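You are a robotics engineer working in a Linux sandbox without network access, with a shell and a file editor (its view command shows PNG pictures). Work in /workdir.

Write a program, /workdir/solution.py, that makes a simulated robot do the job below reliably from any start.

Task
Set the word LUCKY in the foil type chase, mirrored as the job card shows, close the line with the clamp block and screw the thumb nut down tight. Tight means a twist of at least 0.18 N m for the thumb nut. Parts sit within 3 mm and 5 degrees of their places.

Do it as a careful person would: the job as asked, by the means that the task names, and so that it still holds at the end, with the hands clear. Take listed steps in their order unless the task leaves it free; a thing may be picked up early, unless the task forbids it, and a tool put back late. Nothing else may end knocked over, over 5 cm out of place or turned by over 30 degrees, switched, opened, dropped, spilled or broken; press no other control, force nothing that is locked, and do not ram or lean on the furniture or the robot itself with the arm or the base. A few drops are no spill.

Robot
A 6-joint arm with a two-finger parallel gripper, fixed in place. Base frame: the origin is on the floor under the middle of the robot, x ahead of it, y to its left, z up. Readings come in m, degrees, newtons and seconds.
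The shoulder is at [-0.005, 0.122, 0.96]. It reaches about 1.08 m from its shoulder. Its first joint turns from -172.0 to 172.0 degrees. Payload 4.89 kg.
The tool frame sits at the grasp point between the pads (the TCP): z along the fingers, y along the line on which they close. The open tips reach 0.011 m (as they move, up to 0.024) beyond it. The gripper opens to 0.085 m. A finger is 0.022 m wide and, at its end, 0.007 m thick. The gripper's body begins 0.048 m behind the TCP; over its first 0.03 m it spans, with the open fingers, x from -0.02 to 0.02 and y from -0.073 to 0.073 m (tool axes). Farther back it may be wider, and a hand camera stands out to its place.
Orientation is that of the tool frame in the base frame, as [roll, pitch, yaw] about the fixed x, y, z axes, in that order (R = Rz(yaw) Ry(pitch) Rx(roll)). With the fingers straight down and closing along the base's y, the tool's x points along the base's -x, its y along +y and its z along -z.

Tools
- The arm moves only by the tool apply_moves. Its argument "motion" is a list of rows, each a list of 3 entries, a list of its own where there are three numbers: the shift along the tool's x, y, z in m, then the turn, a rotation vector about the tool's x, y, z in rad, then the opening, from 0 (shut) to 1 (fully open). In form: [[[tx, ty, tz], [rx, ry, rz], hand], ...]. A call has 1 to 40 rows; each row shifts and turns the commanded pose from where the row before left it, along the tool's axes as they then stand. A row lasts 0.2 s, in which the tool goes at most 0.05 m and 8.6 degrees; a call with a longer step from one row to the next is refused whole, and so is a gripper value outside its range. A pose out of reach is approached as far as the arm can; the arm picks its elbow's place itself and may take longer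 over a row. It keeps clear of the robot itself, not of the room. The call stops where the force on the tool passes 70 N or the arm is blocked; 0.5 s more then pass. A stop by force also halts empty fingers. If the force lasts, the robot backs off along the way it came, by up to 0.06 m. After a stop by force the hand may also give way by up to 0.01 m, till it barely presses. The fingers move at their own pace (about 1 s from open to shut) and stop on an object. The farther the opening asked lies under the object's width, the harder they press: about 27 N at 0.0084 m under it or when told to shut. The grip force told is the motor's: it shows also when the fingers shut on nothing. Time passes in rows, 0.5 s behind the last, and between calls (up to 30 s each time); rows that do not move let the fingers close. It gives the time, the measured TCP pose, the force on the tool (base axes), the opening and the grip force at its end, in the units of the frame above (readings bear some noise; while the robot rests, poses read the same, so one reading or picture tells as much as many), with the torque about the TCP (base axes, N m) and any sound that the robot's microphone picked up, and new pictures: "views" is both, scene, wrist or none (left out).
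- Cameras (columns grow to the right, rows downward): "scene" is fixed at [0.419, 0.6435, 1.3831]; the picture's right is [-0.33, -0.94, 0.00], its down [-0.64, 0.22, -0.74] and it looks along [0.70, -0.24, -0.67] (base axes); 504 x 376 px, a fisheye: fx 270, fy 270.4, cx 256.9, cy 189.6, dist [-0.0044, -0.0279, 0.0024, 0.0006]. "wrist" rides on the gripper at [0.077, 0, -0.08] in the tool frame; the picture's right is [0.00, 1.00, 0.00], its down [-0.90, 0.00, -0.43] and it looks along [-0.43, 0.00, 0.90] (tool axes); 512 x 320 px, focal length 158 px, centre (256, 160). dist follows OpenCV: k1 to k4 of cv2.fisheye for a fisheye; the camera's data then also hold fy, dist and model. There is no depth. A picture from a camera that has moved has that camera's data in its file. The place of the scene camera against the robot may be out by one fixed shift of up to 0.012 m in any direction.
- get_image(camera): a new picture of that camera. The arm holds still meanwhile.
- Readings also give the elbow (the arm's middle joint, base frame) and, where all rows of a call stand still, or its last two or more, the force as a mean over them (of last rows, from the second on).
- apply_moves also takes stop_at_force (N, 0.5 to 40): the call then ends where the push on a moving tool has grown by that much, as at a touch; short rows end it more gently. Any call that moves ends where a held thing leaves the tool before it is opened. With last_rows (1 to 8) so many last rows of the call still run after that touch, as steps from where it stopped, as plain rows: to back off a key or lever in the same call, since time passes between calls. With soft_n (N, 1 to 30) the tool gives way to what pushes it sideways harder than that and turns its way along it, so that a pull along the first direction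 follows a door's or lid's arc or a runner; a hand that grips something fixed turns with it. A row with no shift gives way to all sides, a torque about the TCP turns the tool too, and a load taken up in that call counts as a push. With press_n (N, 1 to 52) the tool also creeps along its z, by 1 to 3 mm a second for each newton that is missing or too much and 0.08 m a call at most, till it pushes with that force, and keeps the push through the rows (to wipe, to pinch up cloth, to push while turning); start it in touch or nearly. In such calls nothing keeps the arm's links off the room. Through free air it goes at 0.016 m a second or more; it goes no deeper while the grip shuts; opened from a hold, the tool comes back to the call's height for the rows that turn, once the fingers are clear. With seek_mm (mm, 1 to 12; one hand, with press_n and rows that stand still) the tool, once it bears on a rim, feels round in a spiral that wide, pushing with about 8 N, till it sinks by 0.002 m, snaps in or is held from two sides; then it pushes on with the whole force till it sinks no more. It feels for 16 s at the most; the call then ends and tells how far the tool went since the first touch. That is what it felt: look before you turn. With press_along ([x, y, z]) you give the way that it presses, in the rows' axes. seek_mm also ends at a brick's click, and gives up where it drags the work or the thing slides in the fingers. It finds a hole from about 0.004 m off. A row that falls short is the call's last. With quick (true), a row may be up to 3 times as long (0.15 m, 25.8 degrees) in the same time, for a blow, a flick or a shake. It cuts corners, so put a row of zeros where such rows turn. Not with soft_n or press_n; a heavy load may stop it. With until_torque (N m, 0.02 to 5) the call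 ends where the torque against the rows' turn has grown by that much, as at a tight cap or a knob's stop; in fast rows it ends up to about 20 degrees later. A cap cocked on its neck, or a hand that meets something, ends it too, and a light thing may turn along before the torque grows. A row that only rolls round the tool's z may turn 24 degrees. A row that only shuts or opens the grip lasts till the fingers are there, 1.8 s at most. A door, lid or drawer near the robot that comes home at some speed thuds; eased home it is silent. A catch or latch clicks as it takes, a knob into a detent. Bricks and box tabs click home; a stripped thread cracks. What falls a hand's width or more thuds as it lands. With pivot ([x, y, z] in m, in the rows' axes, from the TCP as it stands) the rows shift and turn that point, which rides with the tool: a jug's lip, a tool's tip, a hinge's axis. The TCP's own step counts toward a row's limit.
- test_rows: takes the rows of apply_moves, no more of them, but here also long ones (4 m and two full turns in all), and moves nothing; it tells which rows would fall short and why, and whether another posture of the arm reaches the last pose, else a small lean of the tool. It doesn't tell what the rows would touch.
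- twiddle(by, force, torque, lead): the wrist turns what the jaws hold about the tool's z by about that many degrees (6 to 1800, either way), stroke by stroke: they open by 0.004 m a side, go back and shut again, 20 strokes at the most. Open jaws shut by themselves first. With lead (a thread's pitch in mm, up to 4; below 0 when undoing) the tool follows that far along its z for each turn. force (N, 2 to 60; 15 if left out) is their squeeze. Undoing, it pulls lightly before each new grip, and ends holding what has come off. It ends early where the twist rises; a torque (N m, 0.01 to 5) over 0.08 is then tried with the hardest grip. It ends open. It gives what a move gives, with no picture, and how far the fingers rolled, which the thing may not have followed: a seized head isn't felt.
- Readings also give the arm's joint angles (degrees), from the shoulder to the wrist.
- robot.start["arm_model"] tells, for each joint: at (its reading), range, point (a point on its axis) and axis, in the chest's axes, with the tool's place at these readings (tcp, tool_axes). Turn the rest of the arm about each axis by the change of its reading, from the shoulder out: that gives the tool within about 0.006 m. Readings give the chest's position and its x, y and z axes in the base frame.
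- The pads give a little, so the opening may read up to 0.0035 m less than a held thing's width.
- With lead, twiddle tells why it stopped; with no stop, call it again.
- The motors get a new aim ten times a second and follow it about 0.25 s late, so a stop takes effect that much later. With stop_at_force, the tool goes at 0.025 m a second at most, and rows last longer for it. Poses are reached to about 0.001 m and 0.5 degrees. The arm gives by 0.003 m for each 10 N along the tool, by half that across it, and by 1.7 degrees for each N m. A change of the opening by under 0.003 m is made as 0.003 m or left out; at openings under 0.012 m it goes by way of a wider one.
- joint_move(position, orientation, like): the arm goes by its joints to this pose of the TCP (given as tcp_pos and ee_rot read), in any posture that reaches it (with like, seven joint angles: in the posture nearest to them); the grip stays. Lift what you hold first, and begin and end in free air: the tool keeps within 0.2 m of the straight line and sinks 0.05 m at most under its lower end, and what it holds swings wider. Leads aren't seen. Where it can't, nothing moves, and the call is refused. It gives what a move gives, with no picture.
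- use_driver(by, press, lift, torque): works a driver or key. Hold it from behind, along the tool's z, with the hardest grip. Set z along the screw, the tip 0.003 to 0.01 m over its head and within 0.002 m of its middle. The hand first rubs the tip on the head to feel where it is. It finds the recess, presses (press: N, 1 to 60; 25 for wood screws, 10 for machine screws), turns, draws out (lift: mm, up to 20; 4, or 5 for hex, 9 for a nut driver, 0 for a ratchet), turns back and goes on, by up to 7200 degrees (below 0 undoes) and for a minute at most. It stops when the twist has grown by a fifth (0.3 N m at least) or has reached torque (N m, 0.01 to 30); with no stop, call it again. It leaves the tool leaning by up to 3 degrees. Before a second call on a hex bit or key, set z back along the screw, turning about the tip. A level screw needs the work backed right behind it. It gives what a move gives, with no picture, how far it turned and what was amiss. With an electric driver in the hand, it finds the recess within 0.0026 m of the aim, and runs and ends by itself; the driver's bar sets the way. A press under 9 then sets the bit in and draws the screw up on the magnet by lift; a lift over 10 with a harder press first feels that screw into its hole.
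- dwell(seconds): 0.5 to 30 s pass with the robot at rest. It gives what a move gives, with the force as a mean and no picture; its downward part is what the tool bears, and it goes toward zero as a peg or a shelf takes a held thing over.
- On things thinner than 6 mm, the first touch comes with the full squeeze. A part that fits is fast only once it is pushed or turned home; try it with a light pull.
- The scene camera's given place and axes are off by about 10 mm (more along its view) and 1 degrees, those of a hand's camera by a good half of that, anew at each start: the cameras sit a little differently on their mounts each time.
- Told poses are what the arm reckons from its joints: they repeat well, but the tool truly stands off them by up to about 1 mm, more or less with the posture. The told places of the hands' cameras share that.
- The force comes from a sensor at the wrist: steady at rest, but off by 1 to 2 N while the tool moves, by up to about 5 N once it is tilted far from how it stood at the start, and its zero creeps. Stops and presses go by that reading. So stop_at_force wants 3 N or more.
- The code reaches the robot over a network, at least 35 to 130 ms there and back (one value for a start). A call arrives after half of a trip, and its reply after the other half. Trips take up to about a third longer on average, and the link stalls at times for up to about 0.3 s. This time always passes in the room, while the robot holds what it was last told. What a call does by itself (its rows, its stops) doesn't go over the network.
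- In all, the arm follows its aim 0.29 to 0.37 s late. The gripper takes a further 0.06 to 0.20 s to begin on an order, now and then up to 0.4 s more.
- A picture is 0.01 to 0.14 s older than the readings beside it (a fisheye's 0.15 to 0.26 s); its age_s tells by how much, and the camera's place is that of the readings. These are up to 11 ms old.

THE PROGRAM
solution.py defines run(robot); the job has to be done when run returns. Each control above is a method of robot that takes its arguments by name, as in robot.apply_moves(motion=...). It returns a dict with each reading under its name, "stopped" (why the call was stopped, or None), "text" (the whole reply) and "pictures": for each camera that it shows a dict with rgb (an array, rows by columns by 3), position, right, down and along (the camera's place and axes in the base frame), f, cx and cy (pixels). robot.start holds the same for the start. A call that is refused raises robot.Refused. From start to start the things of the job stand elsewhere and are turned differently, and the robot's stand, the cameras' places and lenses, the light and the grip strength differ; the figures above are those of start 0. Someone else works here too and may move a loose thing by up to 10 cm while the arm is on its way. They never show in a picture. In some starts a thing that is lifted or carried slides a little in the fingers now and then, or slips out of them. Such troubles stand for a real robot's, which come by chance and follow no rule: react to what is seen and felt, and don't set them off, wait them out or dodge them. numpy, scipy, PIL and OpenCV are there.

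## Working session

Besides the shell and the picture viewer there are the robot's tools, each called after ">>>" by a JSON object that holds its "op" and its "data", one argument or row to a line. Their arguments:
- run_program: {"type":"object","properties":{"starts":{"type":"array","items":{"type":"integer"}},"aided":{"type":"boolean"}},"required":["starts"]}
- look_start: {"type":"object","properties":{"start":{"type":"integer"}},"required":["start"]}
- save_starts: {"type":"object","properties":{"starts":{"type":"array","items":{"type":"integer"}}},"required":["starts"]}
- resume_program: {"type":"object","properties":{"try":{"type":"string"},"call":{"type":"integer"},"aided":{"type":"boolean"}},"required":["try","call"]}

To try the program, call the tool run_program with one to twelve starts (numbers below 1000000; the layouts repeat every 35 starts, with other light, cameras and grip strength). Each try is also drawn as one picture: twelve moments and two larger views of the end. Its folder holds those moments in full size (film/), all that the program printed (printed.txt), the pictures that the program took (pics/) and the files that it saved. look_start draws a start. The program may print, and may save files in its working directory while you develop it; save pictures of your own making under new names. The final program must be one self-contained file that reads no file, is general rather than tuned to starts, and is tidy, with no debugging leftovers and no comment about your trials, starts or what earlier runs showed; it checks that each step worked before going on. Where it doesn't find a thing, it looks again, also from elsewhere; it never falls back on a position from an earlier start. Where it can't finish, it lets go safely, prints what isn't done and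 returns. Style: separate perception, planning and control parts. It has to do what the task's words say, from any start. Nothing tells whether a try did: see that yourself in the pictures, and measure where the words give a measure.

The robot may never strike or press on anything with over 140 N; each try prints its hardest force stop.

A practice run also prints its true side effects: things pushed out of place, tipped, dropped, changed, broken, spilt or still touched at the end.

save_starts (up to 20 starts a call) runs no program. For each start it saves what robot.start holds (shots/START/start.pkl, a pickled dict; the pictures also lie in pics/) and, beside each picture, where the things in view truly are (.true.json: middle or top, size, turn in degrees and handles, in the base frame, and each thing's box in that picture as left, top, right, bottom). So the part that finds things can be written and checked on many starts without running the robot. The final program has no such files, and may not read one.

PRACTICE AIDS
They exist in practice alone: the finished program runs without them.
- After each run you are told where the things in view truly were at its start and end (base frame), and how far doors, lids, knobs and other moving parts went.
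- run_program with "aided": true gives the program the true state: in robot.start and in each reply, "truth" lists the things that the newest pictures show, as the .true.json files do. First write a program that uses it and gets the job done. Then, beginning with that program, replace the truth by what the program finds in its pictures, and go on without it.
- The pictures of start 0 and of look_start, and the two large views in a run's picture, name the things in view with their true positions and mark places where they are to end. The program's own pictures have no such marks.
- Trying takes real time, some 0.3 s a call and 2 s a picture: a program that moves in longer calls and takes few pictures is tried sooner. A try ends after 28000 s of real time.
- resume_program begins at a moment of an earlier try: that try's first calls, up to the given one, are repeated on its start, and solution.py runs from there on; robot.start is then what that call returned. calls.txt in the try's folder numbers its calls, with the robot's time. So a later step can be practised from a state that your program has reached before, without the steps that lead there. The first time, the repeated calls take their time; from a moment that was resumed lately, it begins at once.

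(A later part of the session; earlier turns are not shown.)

View /workdir/tmp/m.png

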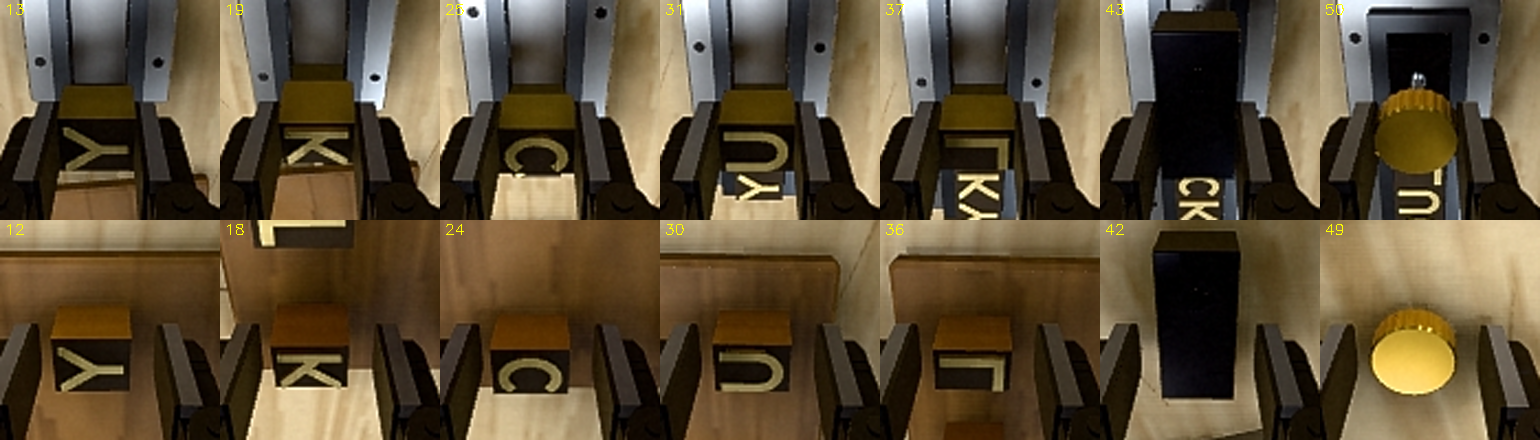

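```bash
cd /workdir && wc -l src/*.py && cat src/a_parts.py src/b_camera.py
```

```text
  166 src/a_parts.py
  189 src/b_camera.py
  173 src/c_shapes.py
   87 src/c_tglyph.py
  127 src/d_find.py
  153 src/f_plan.py
   79 src/g_control.py
  333 src/h_job.py
   36 src/z_debug.py
 1343 total
"""Set LUCKY in the foil type chase, close the line with the clamp block, tighten the nut.

Sections: geometry, the parts, perception, planning, control, the job.
Lengths are in metres and angles in degrees unless a name says otherwise.
"""
import copy
from dataclasses import dataclass
from functools import lru_cache

import cv2
import numpy as np
from scipy.ndimage import map_coordinates
from scipy.optimize import least_squares
from scipy.spatial.transform import Rotation

# ======================================================================== geometry

MM = 0.001
X, Y, Z = np.eye(3)


def turn(axis, degrees):
    return Rotation.from_rotvec(np.asarray(axis, float) * np.radians(degrees)).as_matrix()


def rotvec(matrix):
    return Rotation.from_matrix(matrix).as_rotvec()


def wrap(degrees, period=360.0):
    return (degrees + period / 2) % period - period / 2


def unit(vector):
    return vector / max(np.linalg.norm(vector), 1e-9)


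def heading(vector):
    return float(np.degrees(np.arctan2(vector[1], vector[0])))


def angle_between(a, b):
    return float(np.degrees(np.arccos(np.clip(unit(a) @ unit(b), -1, 1))))


def apart(a, b):
    """Distance between two points as seen from above."""
    return float(np.hypot(a[0] - b[0], a[1] - b[1]))


class Pose:
    """A rigid frame: origin p and axes R."""

    def __init__(self, p=(0, 0, 0), R=np.eye(3)):
        self.p, self.R = np.array(p, float), np.array(R, float)

    def __matmul__(self, other):
        return Pose(self.p + self.R @ other.p, self.R @ other.R)

    def inverse(self):
        return Pose(-self.R.T @ self.p, self.R.T)

    def to_world(self, points):
        return np.asarray(points) @ self.R.T + self.p

    def to_local(self, points):
        return (np.asarray(points) - self.p) @ self.R

    def shifted(self, shift):
        return Pose(self.p + shift, self.R)

    def nudged(self, step):
        """Moved by a shift and a rotation vector (rad), both in its own axes."""
        return self @ Pose(step[:3], Rotation.from_rotvec(step[3:6]).as_matrix())

    @property
    def yaw(self):
        return wrap(heading(self.R[:, 1]) - 90)

    @property
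    def tilt(self):
        return angle_between(self.R[:, 2], Z)


def upright(position, yaw):
    return Pose(position, turn(Z, yaw))


def hand_axes(yaw, lean=0.0):
    """Fingers down and tool x along yaw; a positive lean points the fingers that way too."""
    return turn(Z, yaw) @ np.diag([1.0, -1.0, -1.0]) @ turn(Y, lean)


def box_corners(low, high):
    return np.array([(x, y, z) for x in (low[0], high[0]) for y in (low[1], high[1])
                     for z in (low[2], high[2])])


# ======================================================================== the parts

@dataclass(frozen=True)
class Part:
    """A loose part. Its frame is at its middle, z up; a type's letter stands along +y."""
    name: str
    size: tuple
    letter: str = ''

    @property
    def half(self):
        return np.array(self.size) / 2

    def corners(self, pose):
        return pose.to_world(box_corners(-self.half, self.half))


def arc(x, y, rx, ry, start, end):
    angles = np.radians(np.linspace(start, end, 17))
    return list(zip(x + rx * np.cos(angles), y + ry * np.sin(angles)))


# Body width and the middle lines of the mirrored letter's strokes, in mm.
FONT = {
    'L': (17, [[(5.2, 8.9), (5.2, -8.9), (-5.2, -8.9)]]),
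    'U': (20, [[(-6.4, 9.0), *arc(0, -2.4, 6.4, 6.6, 180, 360), (6.4, 9.0)]]),
    'C': (19, [arc(-1.0, 0, 6.6, 8.7, -132, 132)]),
    'K': (21, [[(6.7, 9.2), (6.7, -9.2)], [(-6.7, 9.2), (6.7, -2.6)], [(1.5, 2.0), (-6.7, -9.2)]]),
    'Y': (22, [[(-7.4, 9.3), (0, -0.8), (7.4, 9.3)], [(0, -0.8), (0, -9.3)]]),
    'T': (18, [[(-6.0, 9.0), (6.0, 9.0)], [(0, 9.0), (0, -9.3)]]),
    'V': (23, [[(-7.9, 9.2), (0, -9.0), (7.9, 9.2)]]),
}
TYPES = {letter: Part(f'letter {letter}', (width * MM, 25 * MM, 23 * MM), letter)
         for letter, (width, _) in FONT.items()}
RELIEF = 1.6 * MM                                       # of the letter over the type's shoulder
WORD = 'LUCKY'
LINE = [TYPES[letter] for letter in reversed(WORD)]     # mirrored: from the head wall on
BLOCK = Part('clamp block', (56 * MM, 25 * MM, 19 * MM))
NUT = Part('thumb nut', (28 * MM, 28 * MM, 16 * MM))
HOLE_X, HOLE_RADIUS = 12 * MM, 3.6 * MM                 # the hole in the block
KNURL_HEIGHT = 10.3 * MM                                # the nut's wide upper part
THREAD_PITCH, NUT_TORQUE = 0.8 * MM, 0.3                # 0.18 N m counts as tight
NOMINAL_BENCH_Z = 0.85

# The chase's frame lies on the bench under the middle of its plate, x toward the stud.
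FLOOR_Z, WALL_Z, STUD_Z = 16 * MM, 26 * MM, 41 * MM
HEAD_X, FOOT_X, STUD_X = -82.5 * MM, 76 * MM, 58.5 * MM
CHANNEL_Y, STUD_RADIUS = 13.3 * MM, 2.4 * MM


def seat(part):
    """Where a part belongs, in the chase's frame."""
    if part is NUT:
        return Pose((STUD_X, 0, FLOOR_Z + BLOCK.size[2] + NUT.half[2]))
    if part is BLOCK:
        return Pose((STUD_X - HOLE_X, 0, FLOOR_Z + BLOCK.half[2]))
    before = sum(other.size[0] for other in LINE[:LINE.index(part)])
    return Pose((HEAD_X + before + part.half[0], 0, FLOOR_Z + part.half[2]))


# The gripper.
FULL_OPENING, FINGER_HALF_WIDTH = 0.085, 0.011


def tip_reach(opening):
    """How far the fingertips reach beyond the TCP."""
    return float(np.interp(opening, [0.025, 0.04, 0.06, 0.085], [0.0239, 0.0224, 0.0188, 0.0108]))


# ======================================================================== perception: camera

class Mount:
    """The error of the wrist camera's told pose, and the height of the bench."""

    def __init__(self):
        self.error = np.zeros(6)
        self.bench_z = NOMINAL_BENCH_Z
        self.known = False


def measured_pose(reading):
    return Pose(reading['tcp_pos'],
                Rotation.from_euler('xyz', reading['ee_rot'], degrees=True).as_matrix())


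class View:
    """One wrist picture, with the poses of camera and hand."""

    def __init__(self, reading, mount):
        picture = reading['pictures']['wrist']
        self.mount = mount
        self.rgb = np.asarray(picture['rgb'], np.float32)
        axes = np.column_stack([picture['right'], picture['down'], picture['along']])
        self.told = Pose(picture['position'], Rotation.from_matrix(axes).as_matrix())
        self.f = picture['f']
        self.centre = np.array([picture['cx'], picture['cy']]) - 0.5
        self.hand, self.opening = measured_pose(reading), reading['opening']
        smooth = np.log(cv2.GaussianBlur(self.rgb, (0, 0), 0.6) + 12)
        self.tones = np.dstack([smooth[..., 1], smooth[..., 0] - smooth[..., 2],
                                smooth[..., 0] - smooth[..., 1]])
        self.correct()
        self.mask_gripper()
        self.tints = self.tones - self.bench_tones()
        self.wood = np.all(np.abs(self.tints) < (0.6, 0.2, 0.12), axis=2).astype(np.uint8)

    def correct(self):
        self.camera = self.told.nudged(self.mount.error)

    def project(self, points):
        local = self.camera.to_local(points)
        return self.f * local[..., :2] / np.maximum(local[..., 2:], MM) + self.centre

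    def on_plane(self, pixels, z):
        flat = (np.asarray(pixels, float) - self.centre) / self.f
        rays = np.concatenate([flat, np.ones_like(flat[..., :1])], -1) @ self.camera.R.T
        return self.camera.p + rays * (z - self.camera.p[2]) / np.minimum(rays[..., 2:], -0.05)

    def mask_gripper(self):
        """Marks the pixels that the gripper leaves clear."""
        self.clear = np.zeros(self.rgb.shape[:2], np.uint8)
        self.clear[2:int(self.centre[1] + 0.78 * self.f), 2:-2] = 1
        tip, inner = tip_reach(self.opening), self.opening / 2
        pad = box_corners((-0.0115, inner, tip - 0.04), (0.0115, inner + 0.011, tip))
        links = np.vstack([
            box_corners((-0.02, inner - 0.003, tip - 0.046), (0.02, inner + 0.028, tip - 0.04)),
            box_corners((-0.02, 0.004, -0.07), (0.02, 0.085, -0.055))])
        for side in (1, -1):
            for points in (pad, links):
                self.hide(self.hand.to_world(points * (1, side, 1)), 1 if self.mount.known else 14)

    def hide(self, points, margin):
        hull = cv2.convexHull(np.clip(self.project(points), -5000, 5000).round().astype(np.int32))
        cv2.fillConvexPoly(self.clear, hull, 0)
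        cv2.polylines(self.clear, [hull], True, 0, 2 * margin)

    def without(self, placed):
        """The same view with the parts at the given poses masked out."""
        view = copy.copy(self)
        view.clear = self.clear.copy()
        for part, pose in placed.items():
            view.hide(part.corners(pose), 1)
        return view

    def is_clear(self, pixels):
        return sample(self.clear, pixels, order=0) > 0

    def is_steep(self, points, degrees):
        sight = self.camera.p - points
        return sight[..., 2] > np.cos(np.radians(degrees)) * np.linalg.norm(sight, axis=-1)

    def share(self, mask, points):
        """How much of the points in sight the mask covers."""
        pixels = self.project(points)
        seen = pixels[self.is_clear(pixels)]
        return float(sample(mask, seen, order=0).mean()) if len(seen) else 0.0

    def rectify(self, image, plane, interpolation=cv2.INTER_LINEAR):
        """The image as it falls on a grid of world points."""
        pixels = np.clip(self.project(plane), -9, 9999).astype(np.float32)
        return cv2.remap(image, pixels, None, interpolation)

    def bench_tones(self):
        """The commonest light, warm tone of the picture: that of the wooden bench."""
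        tones = self.tones[self.clear > 0][::5]
        warm = tones[(tones[:, 1] > 0.15) & (tones[:, 1] < 1.0) & (tones[:, 2] < 0.4)]
        warm = warm if len(warm) > 50 else tones
        return np.median(warm[warm[:, 0] >= np.percentile(warm[:, 0], 30)], axis=0)


def sample(image, pixels, order=1):
    where = np.moveaxis(pixels[..., ::-1], -1, 0)
    if image.ndim == 2:
        return map_coordinates(image, where, order=order)
    return np.stack([map_coordinates(image[..., k], where, order=order)
                     for k in range(image.shape[2])], -1)


def plane_grid(centre, z, radius, step):
    """A level grid of world points; columns run along x and rows along y."""
    ticks = np.arange(-round(radius / step), round(radius / step) + 1) * step
    x, y = np.meshgrid(centre[0] + ticks, centre[1] + ticks)
    return np.dstack([x, y, np.full_like(x, z)])


def grain(view, plane):
    """The wood's fine pattern on the grid, and where it is seen well."""
    seen = view.rectify(cv2.erode(view.wood & view.clear, None), plane, cv2.INTER_NEAREST)
    seen = (seen * view.is_steep(plane, 54)).astype('f4')
    shade = view.rectify(np.log(view.rgb[..., 1:].mean(2) + 10), plane, cv2.INTER_CUBIC) * seen
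    fine, broad = (cv2.GaussianBlur(shade, (0, 0), s) / (cv2.GaussianBlur(seen, (0, 0), s) + 1e-4)
                   for s in (1, 5))
    return (fine - broad) * seen, seen


def match_grain(first, second, plane, reach, half=12):
    """Pairs of grid points that show the same patch of wood, each with a 2 x 2 weight."""
    (pattern, seen), (other, other_seen) = first, second
    step = plane[0, 1, 0] - plane[0, 0, 0]
    reach = int(reach / step)
    usable = cv2.erode(seen * other_seen, np.ones((2 * half + 1,) * 2))
    wide, pairs = half + reach, []
    ticks = range(wide, len(plane) - wide, half)
    for row, col in ((r, c) for r in ticks for c in ticks if usable[r, c]):
        patch = pattern[row - half:row + half + 1, col - half:col + half + 1]
        window = other[row - wide:row + wide + 1, col - wide:col + wide + 1]
        scores = cv2.matchTemplate(window, patch, cv2.TM_CCOEFF_NORMED)
        _, best, _, (i, j) = cv2.minMaxLoc(scores)
        if best < 0.7 or not (0 < i < 2 * reach and 0 < j < 2 * reach):
            continue
        s = scores[j - 1:j + 2, i - 1:i + 2].astype(float)
        slope = np.array([s[1, 2] - s[1, 0], s[2, 1] - s[0, 1]]) / 2
        mixed = (s[0, 2] + s[2, 0] - s[0, 0] - s[2, 2]) / 4
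        bend = np.array([[3 * s[1, 1] - s[1].sum(), mixed], [mixed, 3 * s[1, 1] - s[:, 1].sum()]])
        sharpness, axes = np.linalg.eigh(bend)
        if sharpness[0] > 0.002:
            shift = np.array([i, j]) - reach + np.clip(np.linalg.solve(bend, slope), -1, 1)
            pairs.append((plane[row, col], plane[row, col] + np.append(shift * step, 0),
                          (axes * np.sqrt(sharpness / 0.2)).T))
    return [np.array(column) for column in zip(*pairs)]


def calibrate(mount, views, centre):
    """Fits the mount so that the wood's grain agrees between the views; True if it does."""
    def adopt(state):
        mount.error, mount.bench_z = state[:6], NOMINAL_BENCH_Z + state[6]
        for view in views:
            view.correct()

    def misfit(state):
        adopt(state)
        gaps = [np.einsum('nij,nj->ni', weights,
                          (a.on_plane(in_a, mount.bench_z) - b.on_plane(in_b, mount.bench_z))[:, :2])
                for a, b, in_a, in_b, weights in matches]
        return np.concatenate([gap.ravel() / tolerance for gap in gaps] + [state / spread])

    spread = np.array([0.01] * 3 + [0.02] * 3 + [0.01])
    state = np.append(mount.error, mount.bench_z - NOMINAL_BENCH_Z)
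    for reach, tolerance in ((0.022, 2 * MM), (0.007, 0.6 * MM), (0.004, 0.3 * MM)):
        plane = plane_grid(centre, mount.bench_z, 0.36, 1.3 * MM)
        grains = [grain(view, plane) for view in views]
        matches = []
        for i, a in enumerate(views):
            for j, b in enumerate(views[:i]):
                found = match_grain(grains[i], grains[j], plane, reach)
                if found:
                    matches.append((a, b, a.project(found[0]), b.project(found[1]), found[2]))
        fit = least_squares(misfit, state, loss='cauchy', x_scale=spread)
        state = fit.x
        adopt(state)
    doubt = np.sqrt(np.diag(np.linalg.pinv(fit.jac.T @ fit.jac)))
    mount.known = bool(np.sum(np.abs(fit.fun) < 1) > 150 and np.median(np.abs(fit.fun)) < 1
                       and doubt[:3].max() < 0.7 * MM)
    trace('calib', len(fit.fun) // 2, np.median(np.abs(fit.fun)), state[:3] * 1000, np.degrees(state[3:6]), state[6] * 1000, doubt * 1000)  #DBG
    for view in views:
        view.mask_gripper()
    return mount.known
```

```bash
cd /workdir && cat src/c_shapes.py src/c_tglyph.py src/d_find.py
```

```text
# ======================================================================== perception: outlines
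# An outline maps the eye's position in a thing's frame to the points on the thing's
# visible edges and the edges' directions there.

def line(a, b, spacing=3 * MM):
    a, b = np.array(a, float), np.array(b, float)
    count = max(2, round(np.linalg.norm(b - a) / spacing))
    points = a + (b - a) * ((np.arange(count) + 1) / (count + 1))[:, None]
    return np.hstack([points, np.tile(unit(b - a), (count, 1))])


def circle(centre, radius, count):
    angles = np.arange(count) * 2 * np.pi / count
    cos, sin, zero = np.cos(angles), np.sin(angles), np.zeros(count)
    return np.column_stack([np.column_stack([cos, sin, zero]) * radius + centre, -sin, cos, zero])


def rectangle(x0, x1, y, z, spacing=3 * MM):
    corners = [(x0, -y, z), (x1, -y, z), (x1, y, z), (x0, y, z)]
    return np.vstack([line(corners[k - 1], corners[k], spacing * (1 if k % 2 else 0.6))
                      for k in range(4)])


def cylinder_sides(eye, x, radius, z0, z1):
    across = unit(np.cross(Z, eye - x * X)) * radius
    return np.vstack([line(x * X + z0 * Z + side, x * X + z1 * Z + side, 2 * MM)
                      for side in (across, -across)])


def box_outline(size):
    half = np.array(size) / 2

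    def outline(eye):
        edges = []
        for along, i, j in ((0, 1, 2), (1, 0, 2), (2, 0, 1)):
            for si, sj in ((1, 1), (1, -1), (-1, 1), (-1, -1)):
                if si * eye[i] > half[i] or sj * eye[j] > half[j]:
                    middle, reach = np.zeros(3), np.eye(3)[along] * half[along]
                    middle[[i, j]] = si * half[i], sj * half[j]
                    edges.append(line(middle - reach, middle + reach, 2 * MM))
        return np.vstack(edges)
    return outline


def nut_outline(eye):
    radius, top = NUT.half[0] - 0.5 * MM, NUT.half[2] - 0.3 * MM
    rim = circle((top - KNURL_HEIGHT) * Z, radius, 40)
    return np.vstack([circle(top * Z, radius, 40), rim[rim[:, :2] @ eye[:2] > radius ** 2],
                      cylinder_sides(eye, 0, radius, top - KNURL_HEIGHT, top)])


def stud_outline(eye):
    return np.vstack([circle((STUD_X, 0, STUD_Z), STUD_RADIUS, 8),
                      cylinder_sides(eye, STUD_X, STUD_RADIUS, WALL_Z - 4 * MM, STUD_Z)])


PLATE_EDGES = rectangle(-94.3 * MM, 94.3 * MM, 36.8 * MM, 15.3 * MM, 5 * MM)
FRAME_EDGES = np.vstack([rectangle(-91 * MM, 85 * MM, 22.1 * MM, WALL_Z, 5 * MM),
                         rectangle(HEAD_X - 0.2 * MM, FOOT_X, CHANNEL_Y, WALL_Z, 5 * MM)])
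BOLT_EDGES = np.vstack([circle((x * MM, y * MM, FLOOR_Z), 2.7 * MM, 8)
                        for x in (-70, 0, 70) for y in (-30, 30)])


def chase_outline(eye):
    low = np.vstack([PLATE_EDGES, BOLT_EDGES])
    sight = low[:, :3] + (eye - low[:, :3]) * (WALL_Z - low[:, 2:3]) / (eye[2] - low[:, 2:3])
    behind_frame = (np.abs(sight[:, 0] + 3 * MM) < 89 * MM) & (np.abs(sight[:, 1]) < 23 * MM)
    return np.vstack([low[~behind_frame], FRAME_EDGES])


def outline_of(part):
    return nut_outline if part is NUT else box_outline(part.size)


def trace_edges(view, outline, pose, reach):
    """For each edge point in sight: the edge found near it, its normal, offset and contrast."""
    edges = outline(pose.to_local(view.camera.p))
    pixels = view.project(pose.to_world(edges[:, :3]))
    ahead = view.project(pose.to_world(edges[:, :3] + 0.1 * MM * edges[:, 3:])) - pixels
    normals = ahead[:, ::-1] * (-1, 1) / (np.linalg.norm(ahead, axis=1, keepdims=True) + 1e-12)
    seen = view.is_clear(pixels + normals) & view.is_clear(pixels - normals)
    points, pixels, normals = edges[seen, :3], pixels[seen], normals[seen]
    steps = np.arange(-reach - 0.5, reach + 0.51, 0.25)
    profiles = sample(view.rgb, pixels[:, None] + normals[:, None] * steps[:, None])
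    slopes, steps = np.linalg.norm(profiles[:, 4:] - profiles[:, :-4], axis=-1), steps[2:-2]
    peak = np.argmax(slopes * (1 - 0.4 * (steps / reach) ** 2), axis=1)
    contrast = slopes[np.arange(len(peak)), peak]
    weights = np.clip(slopes - 0.6 * contrast[:, None], 1e-9, None)
    weights *= np.abs(steps - steps[peak, None]) < 1.1
    offsets = weights @ steps / weights.sum(1)
    return points, pixels + normals * offsets[:, None], normals, offsets, contrast


def support(view, outline, pose):
    """The share of the outline that the picture bears out; 0 if little of it is in sight."""
    points, _, _, offsets, contrast = trace_edges(view, outline, pose, 2.0)
    if len(points) < 0.25 * len(outline(pose.to_local(view.camera.p))):
        return 0.0
    return float(np.mean(np.exp(-(offsets / 0.9) ** 2) * np.clip(contrast / 14 - 0.4, 0, 1)))


ON_BENCH = (0, 1, 5)        # free to shift along x and y and to turn about z
IN_PADS = (0, 1, 2, 4)      # free to shift and to turn about the line between the pads
STEP_SCALE = np.array([MM] * 3 + [0.02] * 3)


def free_step(free, values):
    step = np.zeros(6)
    step[list(free)] = values
    return step * STEP_SCALE


def fit_outline(views, outline, pose, free=ON_BENCH, reaches=(4, 3, 2, 1.5, 1.5)):
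    """Moves the pose until the outline lies on the edges in the pictures."""
    def misfit(values):
        moved = pose.nudged(free_step(free, values))
        return np.concatenate([0.2 * values] + [
            np.sum((view.project(moved.to_world(points)) - found) * normals, axis=1)
            * np.clip(contrast / 20 - 0.3, 0, 1)
            for view, (points, found, normals, _, contrast) in zip(views, traces)])

    for reach in reaches:
        traces = [trace_edges(view, outline, pose, reach) for view in views]
        fit = least_squares(misfit, np.zeros(len(free)), loss='cauchy', f_scale=reach / 4,
                            max_nfev=12)
        pose = pose.nudged(free_step(free, fit.x))
    return pose


def edge_field(view, plane):
    """Edge strength (0 to 1) on the grid, with twice the edge's direction as its phase."""
    def slopes(image):
        return (cv2.Sobel(image, -1, 1, 0) + 1j * cv2.Sobel(image, -1, 0, 1)) / 8

    power = np.sum(np.abs(slopes(view.tones)) ** 2, axis=2)
    strength = power / (power + 0.04 ** 2) * cv2.erode(view.clear, None)
    squares = np.sum(slopes(view.rectify(view.tones, plane, cv2.INTER_CUBIC)) ** 2, axis=2)
    strength = view.rectify(strength.astype('f4'), plane) * view.is_steep(plane, 58)
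    return -squares / (np.abs(squares) + 1e-12) * strength


def peaks(scores, count, spacing):
    """The highest few cells of a score map that lie well apart."""
    scores, found = scores.copy(), []
    for _ in range(count):
        _, _, _, (col, row) = cv2.minMaxLoc(scores)
        found.append((row, col))
        cv2.circle(scores, (col, row), int(spacing), -9.0, -1)
    return found


def scan_outline(view, level_edges, base_z, yaws, centre, radius, count, step=2 * MM):
    """Rough poses at which sets of level edges match the picture best."""
    size = int(max(np.linalg.norm(edges[:, :2], axis=1).max() for edges in level_edges) / step) + 2
    scores = 0
    for edges in level_edges:
        plane = plane_grid(centre, base_z + edges[0, 2], radius, step)
        field = edge_field(view, plane)
        real, imag = (cv2.GaussianBlur(f.astype('f4'), (0, 0), 0.6) for f in (field.real, field.imag))
        layers = []
        for yaw in yaws:
            spin = np.exp(1j * np.radians(yaw))
            spots = (edges[:, 0] + 1j * edges[:, 1]) * spin / step + size * (1 + 1j)
            kernel = np.zeros((2 * size + 1,) * 2, np.complex64)
            np.add.at(kernel, (spots.imag.round().astype(int), spots.real.round().astype(int)),
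                      ((edges[:, 3] + 1j * edges[:, 4]) * spin) ** 2)
            layers.append(cv2.filter2D(real, -1, kernel.real.copy())
                          + cv2.filter2D(imag, -1, kernel.imag.copy()))
        scores = scores + np.array(layers)
    return [upright((*plane[row, col, :2], base_z), yaws[np.argmax(scores[:, row, col])])
            for row, col in peaks(scores.max(0), count, 0.015 / step)]


# ======================================================================== perception: letters

@lru_cache(maxsize=None)
def letter_face(letter, step, margin):
    """A grid of points on the type's top, and how far each lies outside the ink."""
    half = TYPES[letter].half
    x, y = (np.arange(-n, n + 1) * step for n in ((half[:2] - margin) // step))
    points = np.dstack([*np.meshgrid(x, y), np.full((len(y), len(x)), half[2] - 0.2 * MM)])
    outside = np.full(points.shape[:2], 1.0)
    for stroke in FONT[letter][1]:
        corners = np.array(stroke) * MM
        for a, b in zip(corners, corners[1:]):
            along, offsets = unit(b - a), points[..., :2] - (a + b) / 2
            past_end = np.abs(offsets @ along) - np.linalg.norm(b - a) / 2 - 0.9 * MM
            beside = np.abs(offsets @ (-along[1], along[0])) - 1.6 * MM
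            outside = np.minimum(outside, np.maximum(past_end, beside))
    return points, outside


def ink(outside, view, point):
    """The letter as blurred as the view shows it at that point."""
    pixel = np.linalg.norm(point - view.camera.p) / view.f
    return 1 / (1 + np.exp(outside / (0.4 * pixel)))


def standardised(values):
    return (values - values.mean()) / (values.std() + 1e-6)


class Glyph:
    """Compares a type's letter with what one view shows near a pose."""

    def __init__(self, view, part, pose):
        points, outside = letter_face(part.letter, 0.7 * MM, 0.6 * MM)
        sight = points - pose.to_local(view.camera.p)
        behind = points[..., :2] - sight[..., :2] * RELIEF / sight[..., 2:]
        seen = np.all(np.abs(behind) < part.half[:2] - 0.9 * MM, axis=2)
        seen &= view.is_clear(view.project(pose.to_world(points)))
        self.view, self.points, self.enough = view, points[seen], seen.mean() > 0.55
        self.expected = standardised(ink(outside[seen], view, pose.p)) if self.enough else None

    def misfit(self, pose):
        shades = sample(self.view.rgb[..., 1], self.view.project(pose.to_world(self.points)))
        return (standardised(shades) - self.expected) / np.sqrt(2 * len(shades))

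    def match(self, pose):
        return float(1 - np.sum(self.misfit(pose) ** 2)) if self.enough else 0.0


def fit_letter(views, part, pose, free=ON_BENCH):
    """Moves the pose until the letter lies on the one in the pictures."""
    def moved(values):
        return pose.nudged(free_step(free, values - 1))

    def misfit(values):
        return np.concatenate([0.003 * (values - 1)]
                              + [glyph.misfit(moved(values)) for glyph in glyphs if glyph.enough])

    glyphs = [Glyph(view, part, pose) for view in views]
    return moved(least_squares(misfit, np.ones(len(free)), diff_step=0.1, xtol=1e-3, max_nfev=25).x)


def scan_letter(view, part, centre, radius, count, step=1.2 * MM):
    """Rough poses, at the height of the centre, at which the letter matches best."""
    points, outside = letter_face(part.letter, step, 1.5 * MM)
    template = ink(outside, view, centre).astype('f4')
    grid = plane_grid((0, 0), points[0, 0, 2], radius, step)
    found = []
    for yaw in np.arange(0, 90, 11.25):
        frame = upright(centre, yaw)
        plane = frame.to_world(grid)
        image = view.rectify(view.rgb[..., 1], plane)
        usable = view.rectify(view.clear, plane, cv2.INTER_NEAREST) * view.is_steep(plane, 58)
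        for quarter in range(4):
            turned = np.rot90(template, -quarter).copy()
            scores = cv2.matchTemplate(image, turned, cv2.TM_CCOEFF_NORMED)
            rows, cols = (n // 2 for n in turned.shape)
            scores *= cv2.erode(usable, np.ones((9, 9)))[rows:-rows, cols:-cols]
            found += [(scores[row, col], upright((*plane[row + rows, col + cols, :2], centre[2]),
                                                 yaw + 90 * quarter))
                      for row, col in peaks(scores, 2, 0.015 / step)]
    poses = []
    for _, pose in sorted(found, key=lambda entry: -entry[0]):
        if all(apart(pose.p, other.p) > 0.012 for other in poses):
            poses.append(pose)
    return poses[:count]

# ======================================================================== perception: the things

def bench_middle(view):
    """The middle of the wood in sight that the arm can reach."""
    plane = plane_grid((0, 0), view.mount.bench_z, 0.9, 0.02)
    wood = view.rectify(view.wood & view.clear, plane, cv2.INTER_NEAREST) > 0
    wood &= view.is_steep(plane, 65) & (np.linalg.norm(plane[..., :2], axis=2) < 0.9)
    return plane[wood].mean(0) if wood.any() else view.hand.p


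def chase_score(view, pose):
    """Its edges have to show, and it has to be a thing of metal that lies on wood."""
    around = view.share(view.wood, pose.to_world(rectangle(-0.11, 0.11, 0.052, 0)[:, :3]))
    within = view.share(view.wood, pose.to_world(rectangle(-0.088, 0.088, 0.03, FLOOR_Z)[:, :3]))
    return support(view, chase_outline, pose) * min(1, around / 0.35) * min(1, 1.25 * (1 - within))


def spot_chase(view, centre, radius):
    """The pose in one picture that looks most like the chase, and its score."""
    rough = scan_outline(view, [PLATE_EDGES, FRAME_EDGES], view.mount.bench_z,
                         np.arange(0, 180, 4.0), centre, radius, 4, 2.2 * MM)
    poses = [fit_outline([view], chase_outline, pose) for pose in rough]
    trace('spot', [round(chase_score(view, p), 2) for p in poses])  #DBG
    return max(((pose, chase_score(view, pose)) for pose in poses), key=lambda found: found[1])


def settle_chase(views, pose):
    """Fits the chase either way round, and keeps the way that also shows the stud."""
    def score(pose):
        return np.mean([support(view, chase_outline, pose) + 0.5 * support(view, stud_outline, pose)
                        for view in views])

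    poses = [fit_outline(views, chase_outline, pose @ upright((0, 0, 0), yaw)) for yaw in (0, 180)]
    trace('settle', [(p.p * 1000, round(p.yaw, 2), round(float(score(p)), 2)) for p in poses])  #DBG
    return max(poses, key=score)


def refine(views, part, pose, free=ON_BENCH):
    if part.letter:
        return fit_letter(views, part, pose, free)
    return fit_outline(views, outline_of(part), pose, free)


def likeness(view, part, pose):
    """How well the picture bears the part out at this pose: about 1 if it is there, else near 0."""
    if part.letter:
        return (Glyph(view, part, pose).match(pose) - 0.55) / 0.4
    top = plane_grid((0, 0), part.half[2], 0.6, 0.15).reshape(-1, 3) * (*part.half[:2], 1)
    pixels = view.project(pose.to_world(top))
    seen = pixels[view.is_clear(pixels)]
    if len(seen) < 0.4 * len(top):
        return 0.0
    light, warm, red = sample(view.tints, seen).T
    if part is BLOCK:
        colour = np.mean((light < -0.35) & (warm < 0.05))
    else:
        colour = np.mean((warm > -0.25) & (red < 0.45) & (np.abs(light - np.median(light)) < 0.25))
    return colour * (support(view, outline_of(part), pose) - 0.2) / 0.6


def scan_part(view, part, centre, radius, count):
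    """Rough poses of a part whose middle is at the height of the centre."""
    if part.letter:
        return scan_letter(view, part, centre, radius, count)
    x, y, z = part.half
    if part is NUT:
        edges, yaws = circle(z * Z, x - 0.5 * MM, 48), [0.0]
    else:
        edges, yaws = rectangle(-x, x, y, z, 2 * MM), np.arange(0, 180, 7.5)
    return scan_outline(view, [edges], centre[2], yaws, centre, radius, 2 * count, 1.5 * MM)


def sightings(view, part, centre, radius, count=3):
    """The likeliest few poses of a part around a place, each with its likeness, best first."""
    found = []
    for ground in (0, 12 * MM, 26 * MM):
        middle = np.array([*centre[:2], view.mount.bench_z + ground + part.half[2]])
        for rough in scan_part(view, part, middle, radius, count):
            pose = refine([view], part, rough)
            found.append((pose, likeness(view, part, pose)))
    best = []
    for pose, score in sorted(found, key=lambda entry: -entry[1]):
        if all(angle_between(pose.p - view.camera.p, other.p - view.camera.p) > 3 for other, _ in best):
            best.append((pose, score))
    return best[:count]


def read_letter(view, pose):
    """The type whose letter best explains the picture at this place."""
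    def score(part):
        rough = scan_letter(view, part, pose.p, 0.02, 1)[0]
        return likeness(view, part, fit_letter([view], part, rough))

    return max(TYPES.values(), key=score)


def triangulate(part, seen):
    """The pose that agrees with several (view, pose) sightings, or None."""
    lift = part.half[2] * Z
    rays = [(view.camera.p, unit(pose.p + lift - view.camera.p)) for view, pose in seen]
    across = [np.eye(3) - np.outer(way, way) for _, way in rays]
    top = np.linalg.solve(sum(across), sum(a @ eye for a, (eye, _) in zip(across, rays)))
    views = [view for view, _ in seen]
    level = refine(views, part, Pose(top - lift, seen[-1][1].R), (0, 1, 2, 5))
    tilted = refine(views, part, level, range(6))
    scores = [min(likeness(view, part, pose) for view in views) for pose in (level, tilted)]
    trace('tri', part.name, level.p * 1000, round(level.yaw, 1), 'ground', (level.p[2] - part.half[2] - views[0].mount.bench_z) * 1000, 'tilt', tilted.tilt, np.array(scores))  #DBG
    pose = tilted if tilted.tilt > 6 and scores[1] > scores[0] + 0.03 else level
    return pose if max(scores) > 0.6 and pose.p[2] > views[0].mount.bench_z + 4 * MM else None


def hole_sign(view, pose):
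    """Above 0 if the block's hole shows toward the pose's +x end, below 0 toward the other."""
    def contrast(x):
        disc, ring = (view.project(pose.to_world(np.vstack(
            [circle((x, 0, BLOCK.half[2]), radius * MM, 16)[:, :3] for radius in radii])))
            for radii in ((0.8, 1.6, 2.4), (5.2, 6.0)))
        return np.linalg.norm(sample(view.tones, disc).mean(0) - sample(view.tones, ring).mean(0))

    return float(contrast(HOLE_X) - contrast(-HOLE_X))


def bare_ground(views, points):
    """Which of the points some view shows as bare wood."""
    return np.any([(sample(view.wood & view.clear, view.project(points), order=0) > 0)
                   & view.is_steep(points, 58) for view in views], axis=0)
```

```bash
cd /workdir && cat src/f_plan.py src/g_control.py
```

```text
# ======================================================================== planning

BASE_AXIS = np.array([0.06, 0, 0])
SHOULDER, WRIST_LENGTH, WRIST_REACH = np.array([0.06, 0, 0.96]), 0.242, 0.918
CAMERA_IN_HAND = np.array([0.077, 0, -0.08])
CLEAR_SIGHT = turn(Y, -15) @ Z          # a line of sight well clear of the fingers, in tool axes
TRAVEL_HEIGHT = 0.105                   # of the empty hand's TCP over the bench
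CARRY_HEIGHT = 0.062                    # of a carried part's underside


def facing(point):
    """The hand's yaw that puts the camera on the robot's side of a point."""
    return heading(BASE_AXIS - point)


def viewpoint(target, yaw, distance, lean=0.0):
    axes = hand_axes(yaw, lean)
    return Pose(target - axes @ (CLEAR_SIGHT * distance + CAMERA_IN_HAND), axes)


def raised(pose, z):
    return pose.shifted(Z * max(0.0, z - pose.p[2]))


def over_the_top(start, goal, z):
    return [raised(start, z), raised(goal, z), goal]


def route(start, goals, roll, pace):
    """Poses a row apart. Turns go the way that keeps the wrist's roll within its range."""
    poses = []
    for goal in goals:
        carried = roll + wrap(facing(goal.p) - facing(start.p))
        roll = wrap(carried - (goal.yaw - start.yaw))
        swing = carried - roll
        tilt = rotvec(turn(Z, -swing) @ goal.R @ start.R.T)
        angle = abs(swing) + np.degrees(np.linalg.norm(tilt))
        count = int(np.ceil(max(np.linalg.norm(goal.p - start.p) / pace, angle / 8) - 0.001))
        poses += [Pose(start.p + (goal.p - start.p) * share,
                       turn(Z, swing * share) @ turn(tilt * share, np.degrees(1)) @ start.R)
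                  for share in (np.arange(count) + 1) / max(count, 1)]
        start = goal
    return poses


def lookouts(toward):
    """Poses on an arc from which to search the whole bench, beginning toward a point."""
    for radius, side in ((0.62, 0), (0.72, 50)):
        for offset in (0, 25, -25, 50, -50, 75, -75):
            place = BASE_AXIS + turn(Z, facing(toward) + offset) @ (-radius, 0, 1.1)
            yield Pose(place, hand_axes(facing(place) + side))


def calibration_poses(centre):
    yaw = facing(centre)
    return [viewpoint(centre, yaw + side, distance, lean) for side, distance, lean in
            ((0, 0.28, 0), (75, 0.23, -14), (40, 0.2, 12), (-75, 0.24, 12), (-40, 0.19, -12))]


def viewpoints(target, distance, bench_z):
    """Poses from which to look at a target, beginning with the one right overhead."""
    yaw = facing(target)
    for side, lean in ((0, 15), (0, -15), (55, -10), (-55, -10), (0, -30), (150, 35), (-150, 35),
                       (45, -30), (-45, -30), (150, 45), (-150, 45), (90, 15), (-90, 15),
                       (130, 0), (-130, 0), (20, -42), (-20, -42)):
        for reach in np.arange(distance, 0.4, 0.01):
            pose = viewpoint(target, yaw + side, reach, lean)
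            if pose.p[2] > bench_z + 0.095:
                yield pose
                break


@dataclass
class Grasp:
    """The hand's pose in the part's frame, and the part's width between the pads."""
    hand: Pose
    width: float
    opening: float
    final: bool             # whether the part can be seated from this grasp

    def footprint(self, ground):
        """Points under the open fingers, in the part's frame."""
        edge = self.opening / 2
        x, y = np.meshgrid(np.linspace(-1, 1, 7) * FINGER_HALF_WIDTH, edge + np.arange(0, 9, 2) * MM)
        points = np.column_stack([x.ravel(), y.ravel(), np.full(x.size, tip_reach(self.width))])
        points = self.hand.to_world(np.vstack([points, points * (1, -1, 1)]))
        return points * (1, 1, 0) + ground * Z


def pinch(part, yaw, lean, shift, play, final):
    """A grasp with the pads over the part's upper half, shifted along the part's x."""
    width = part.size[1] if yaw % 180 == 0 or part is NUT else part.size[0]
    axes = hand_axes(yaw, lean)
    depth = (7 * MM if part is BLOCK and final else 10.8 * MM)
    tips = np.array([shift, 0, part.half[2] - depth + FINGER_HALF_WIDTH * abs(axes[2, 0])])
    return Grasp(Pose(tips - axes[:, 2] * tip_reach(width), axes), width, width + 2 * play, final)


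def final_grasps(part):
    """Grasps from which the part can be seated. A type's head side is left free of the pads."""
    if part is NUT:
        yield from (pinch(part, yaw, 0, 0, play, True)
                    for play in (7 * MM, 3 * MM) for yaw in range(0, 360, 30))
        return
    for lean in (0, -10, 10, -18, 18, -25, 25):
        for play in (7 * MM, 3 * MM):
            for yaw in (0, 180):
                if part is BLOCK:
                    yield from (pinch(part, yaw, lean, shift, play, True)
                                for shift in (0, 10 * MM, -10 * MM))
                else:
                    overhang = max(0.0, hand_axes(yaw, lean)[0, 2]) * 10 * MM
                    yield pinch(part, yaw, lean, 12.5 * MM - part.half[0] + overhang, play, True)


def fetching_grasps(part):
    """Grasps that only serve to bring the part to a handier place."""
    yaws = range(0, 360, 30) if part is NUT else (0, 180, 90, 270)
    for lean in (0, -15, 15, -25, 25, 35, 45, 55):
        for play in (7 * MM, 3 * MM):
            for yaw in yaws:
                ends = (0, 16 * MM, -16 * MM) if part is BLOCK and yaw % 180 == 0 else (0,)
                yield from (pinch(part, yaw, lean, shift, play, False) for shift in ends)


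def within_arms_length(hand):
    """A quick, generous test of the distance from shoulder to wrist."""
    wrist = hand.p - WRIST_LENGTH * hand.R[:, 2]
    return np.linalg.norm(wrist - SHOULDER) < WRIST_REACH


def ranked_grasps(part, pose, views):
    """Grasps in order of merit: those with bare ground under the fingers come first."""
    grasps = [grasp for grasp in (*final_grasps(part), *fetching_grasps(part))
              if within_arms_length(pose @ grasp.hand)]
    bare = [bare_ground(views, pose.to_world(grasp.footprint(-part.half[2]))).mean()
            for grasp in grasps]
    best = max(bare, default=0)
    crowded = [best > 0.7 and share < best - 0.06 for share in bare]
    return [grasps[k] for k in np.argsort(crowded, kind='stable')]


def free_spots(views, near, bench_z):
    """Wide patches of bare wood within easy reach, the nearest first."""
    step = 4 * MM
    plane = plane_grid(near, bench_z, 0.5, step)
    bare = cv2.medianBlur(bare_ground(views, plane).astype(np.uint8), 3)
    room = cv2.distanceTransform(bare, cv2.DIST_L2, 5) * step
    radius = np.linalg.norm((plane - BASE_AXIS)[..., :2], axis=2)
    merit = np.where((radius > 0.5) & (radius < 0.84) & (room > 0.04),
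                     2 + 5 * np.minimum(room, 0.07) - np.linalg.norm(plane - near, axis=2), -9)
    return [plane[cell] for cell in peaks(merit, 6, 0.05 / step) if merit[cell] > 0]

# ======================================================================== control

class Arm:
    """Sends paths as rows, and keeps track of the pose that the robot was last told."""

    def __init__(self, robot):
        self.robot = robot
        self.opening = FULL_OPENING
        self.note(robot.start)

    def note(self, reading, aim=None):
        self.reading = reading
        self.pose = measured_pose(reading)
        self.aim = aim or self.pose

    def route(self, goals, pace):
        return route(self.aim, goals, self.reading['joint angles'][-1], pace)

    def rows(self, poses):
        """Rows as the robot rounds them, and the pose at which they end."""
        rows, aim = [], self.aim
        for pose in poses:
            step = aim.inverse() @ pose
            shift, spin = step.p.round(4), rotvec(step.R).round(3)
            rows.append([shift.tolist(), spin.tolist(), self.opening / FULL_OPENING])
            aim = aim.nudged(np.append(shift, spin))
        return rows, aim

    def can_reach(self, goals):
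        poses = self.route(goals, 0.1)
        keep = np.linspace(len(poses) - 1, 0, min(len(poses), 40)).round().astype(int)[::-1]
        rows, _ = self.rows([poses[k] for k in keep] or [self.aim])
        try:
            return not self.robot.test_rows(motion=rows).get('would fall short')
        except self.robot.Refused:
            return False

    def move(self, *goals, opening=None, pace=0.045, look=False, **options):
        """Goes through the goals; returns None, or why it stopped short."""
        self.opening = self.opening if opening is None else opening
        poses = self.route(goals, pace)
        poses.append(poses[-1] if poses else self.aim)
        while poses:
            batch, poses = poses[:40], poses[40:]
            rows, aim = self.rows(batch)
            start = self.aim
            views = 'wrist' if look and not poses else 'none'
            reading = self.robot.apply_moves(motion=rows, views=views, **options)
            self.note(reading, aim)
            stopped = reading['stopped'] or ('out of reach' in reading['text'] and 'out of reach')
            if stopped:
                self.aim = self.pose
                if 'stop_at_force' in options and 'measured one' not in reading['text']:
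                    way = unit(aim.p - start.p)
                    self.aim = Pose(start.p + way * ((self.pose.p - start.p) @ way), aim.R)
                return stopped
        return None

    def feel(self, goal, force, pace=2 * MM, look=False):
        """Moves straight and slowly until a touch; returns how far it stayed short."""
        way = unit(goal.p - self.aim.p)
        self.move(goal, pace=pace, look=look, stop_at_force=force)
        return float((goal.p - self.pose.p) @ way)

    def holds(self, width):
        return abs(self.reading['opening'] - width) < 3.5 * MM

    def seek(self):
        """Bears down on what is under the held part and feels round for a hole."""
        rows, _ = self.rows([self.aim] * 5)
        self.note(self.robot.apply_moves(motion=rows, press_n=8, seek_mm=3))

    def screw(self, degrees):
        """Turns what the jaws hold; returns how far they rolled, and whether it came tight."""
        self.note(self.robot.twiddle(by=degrees, force=15, torque=NUT_TORQUE,
                                     lead=float(np.copysign(THREAD_PITCH / MM, degrees))))
        self.opening = self.reading['opening']
        return self.reading['fingers rolled'], 'torque asked' in (self.reading['stopped'] or '')
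```

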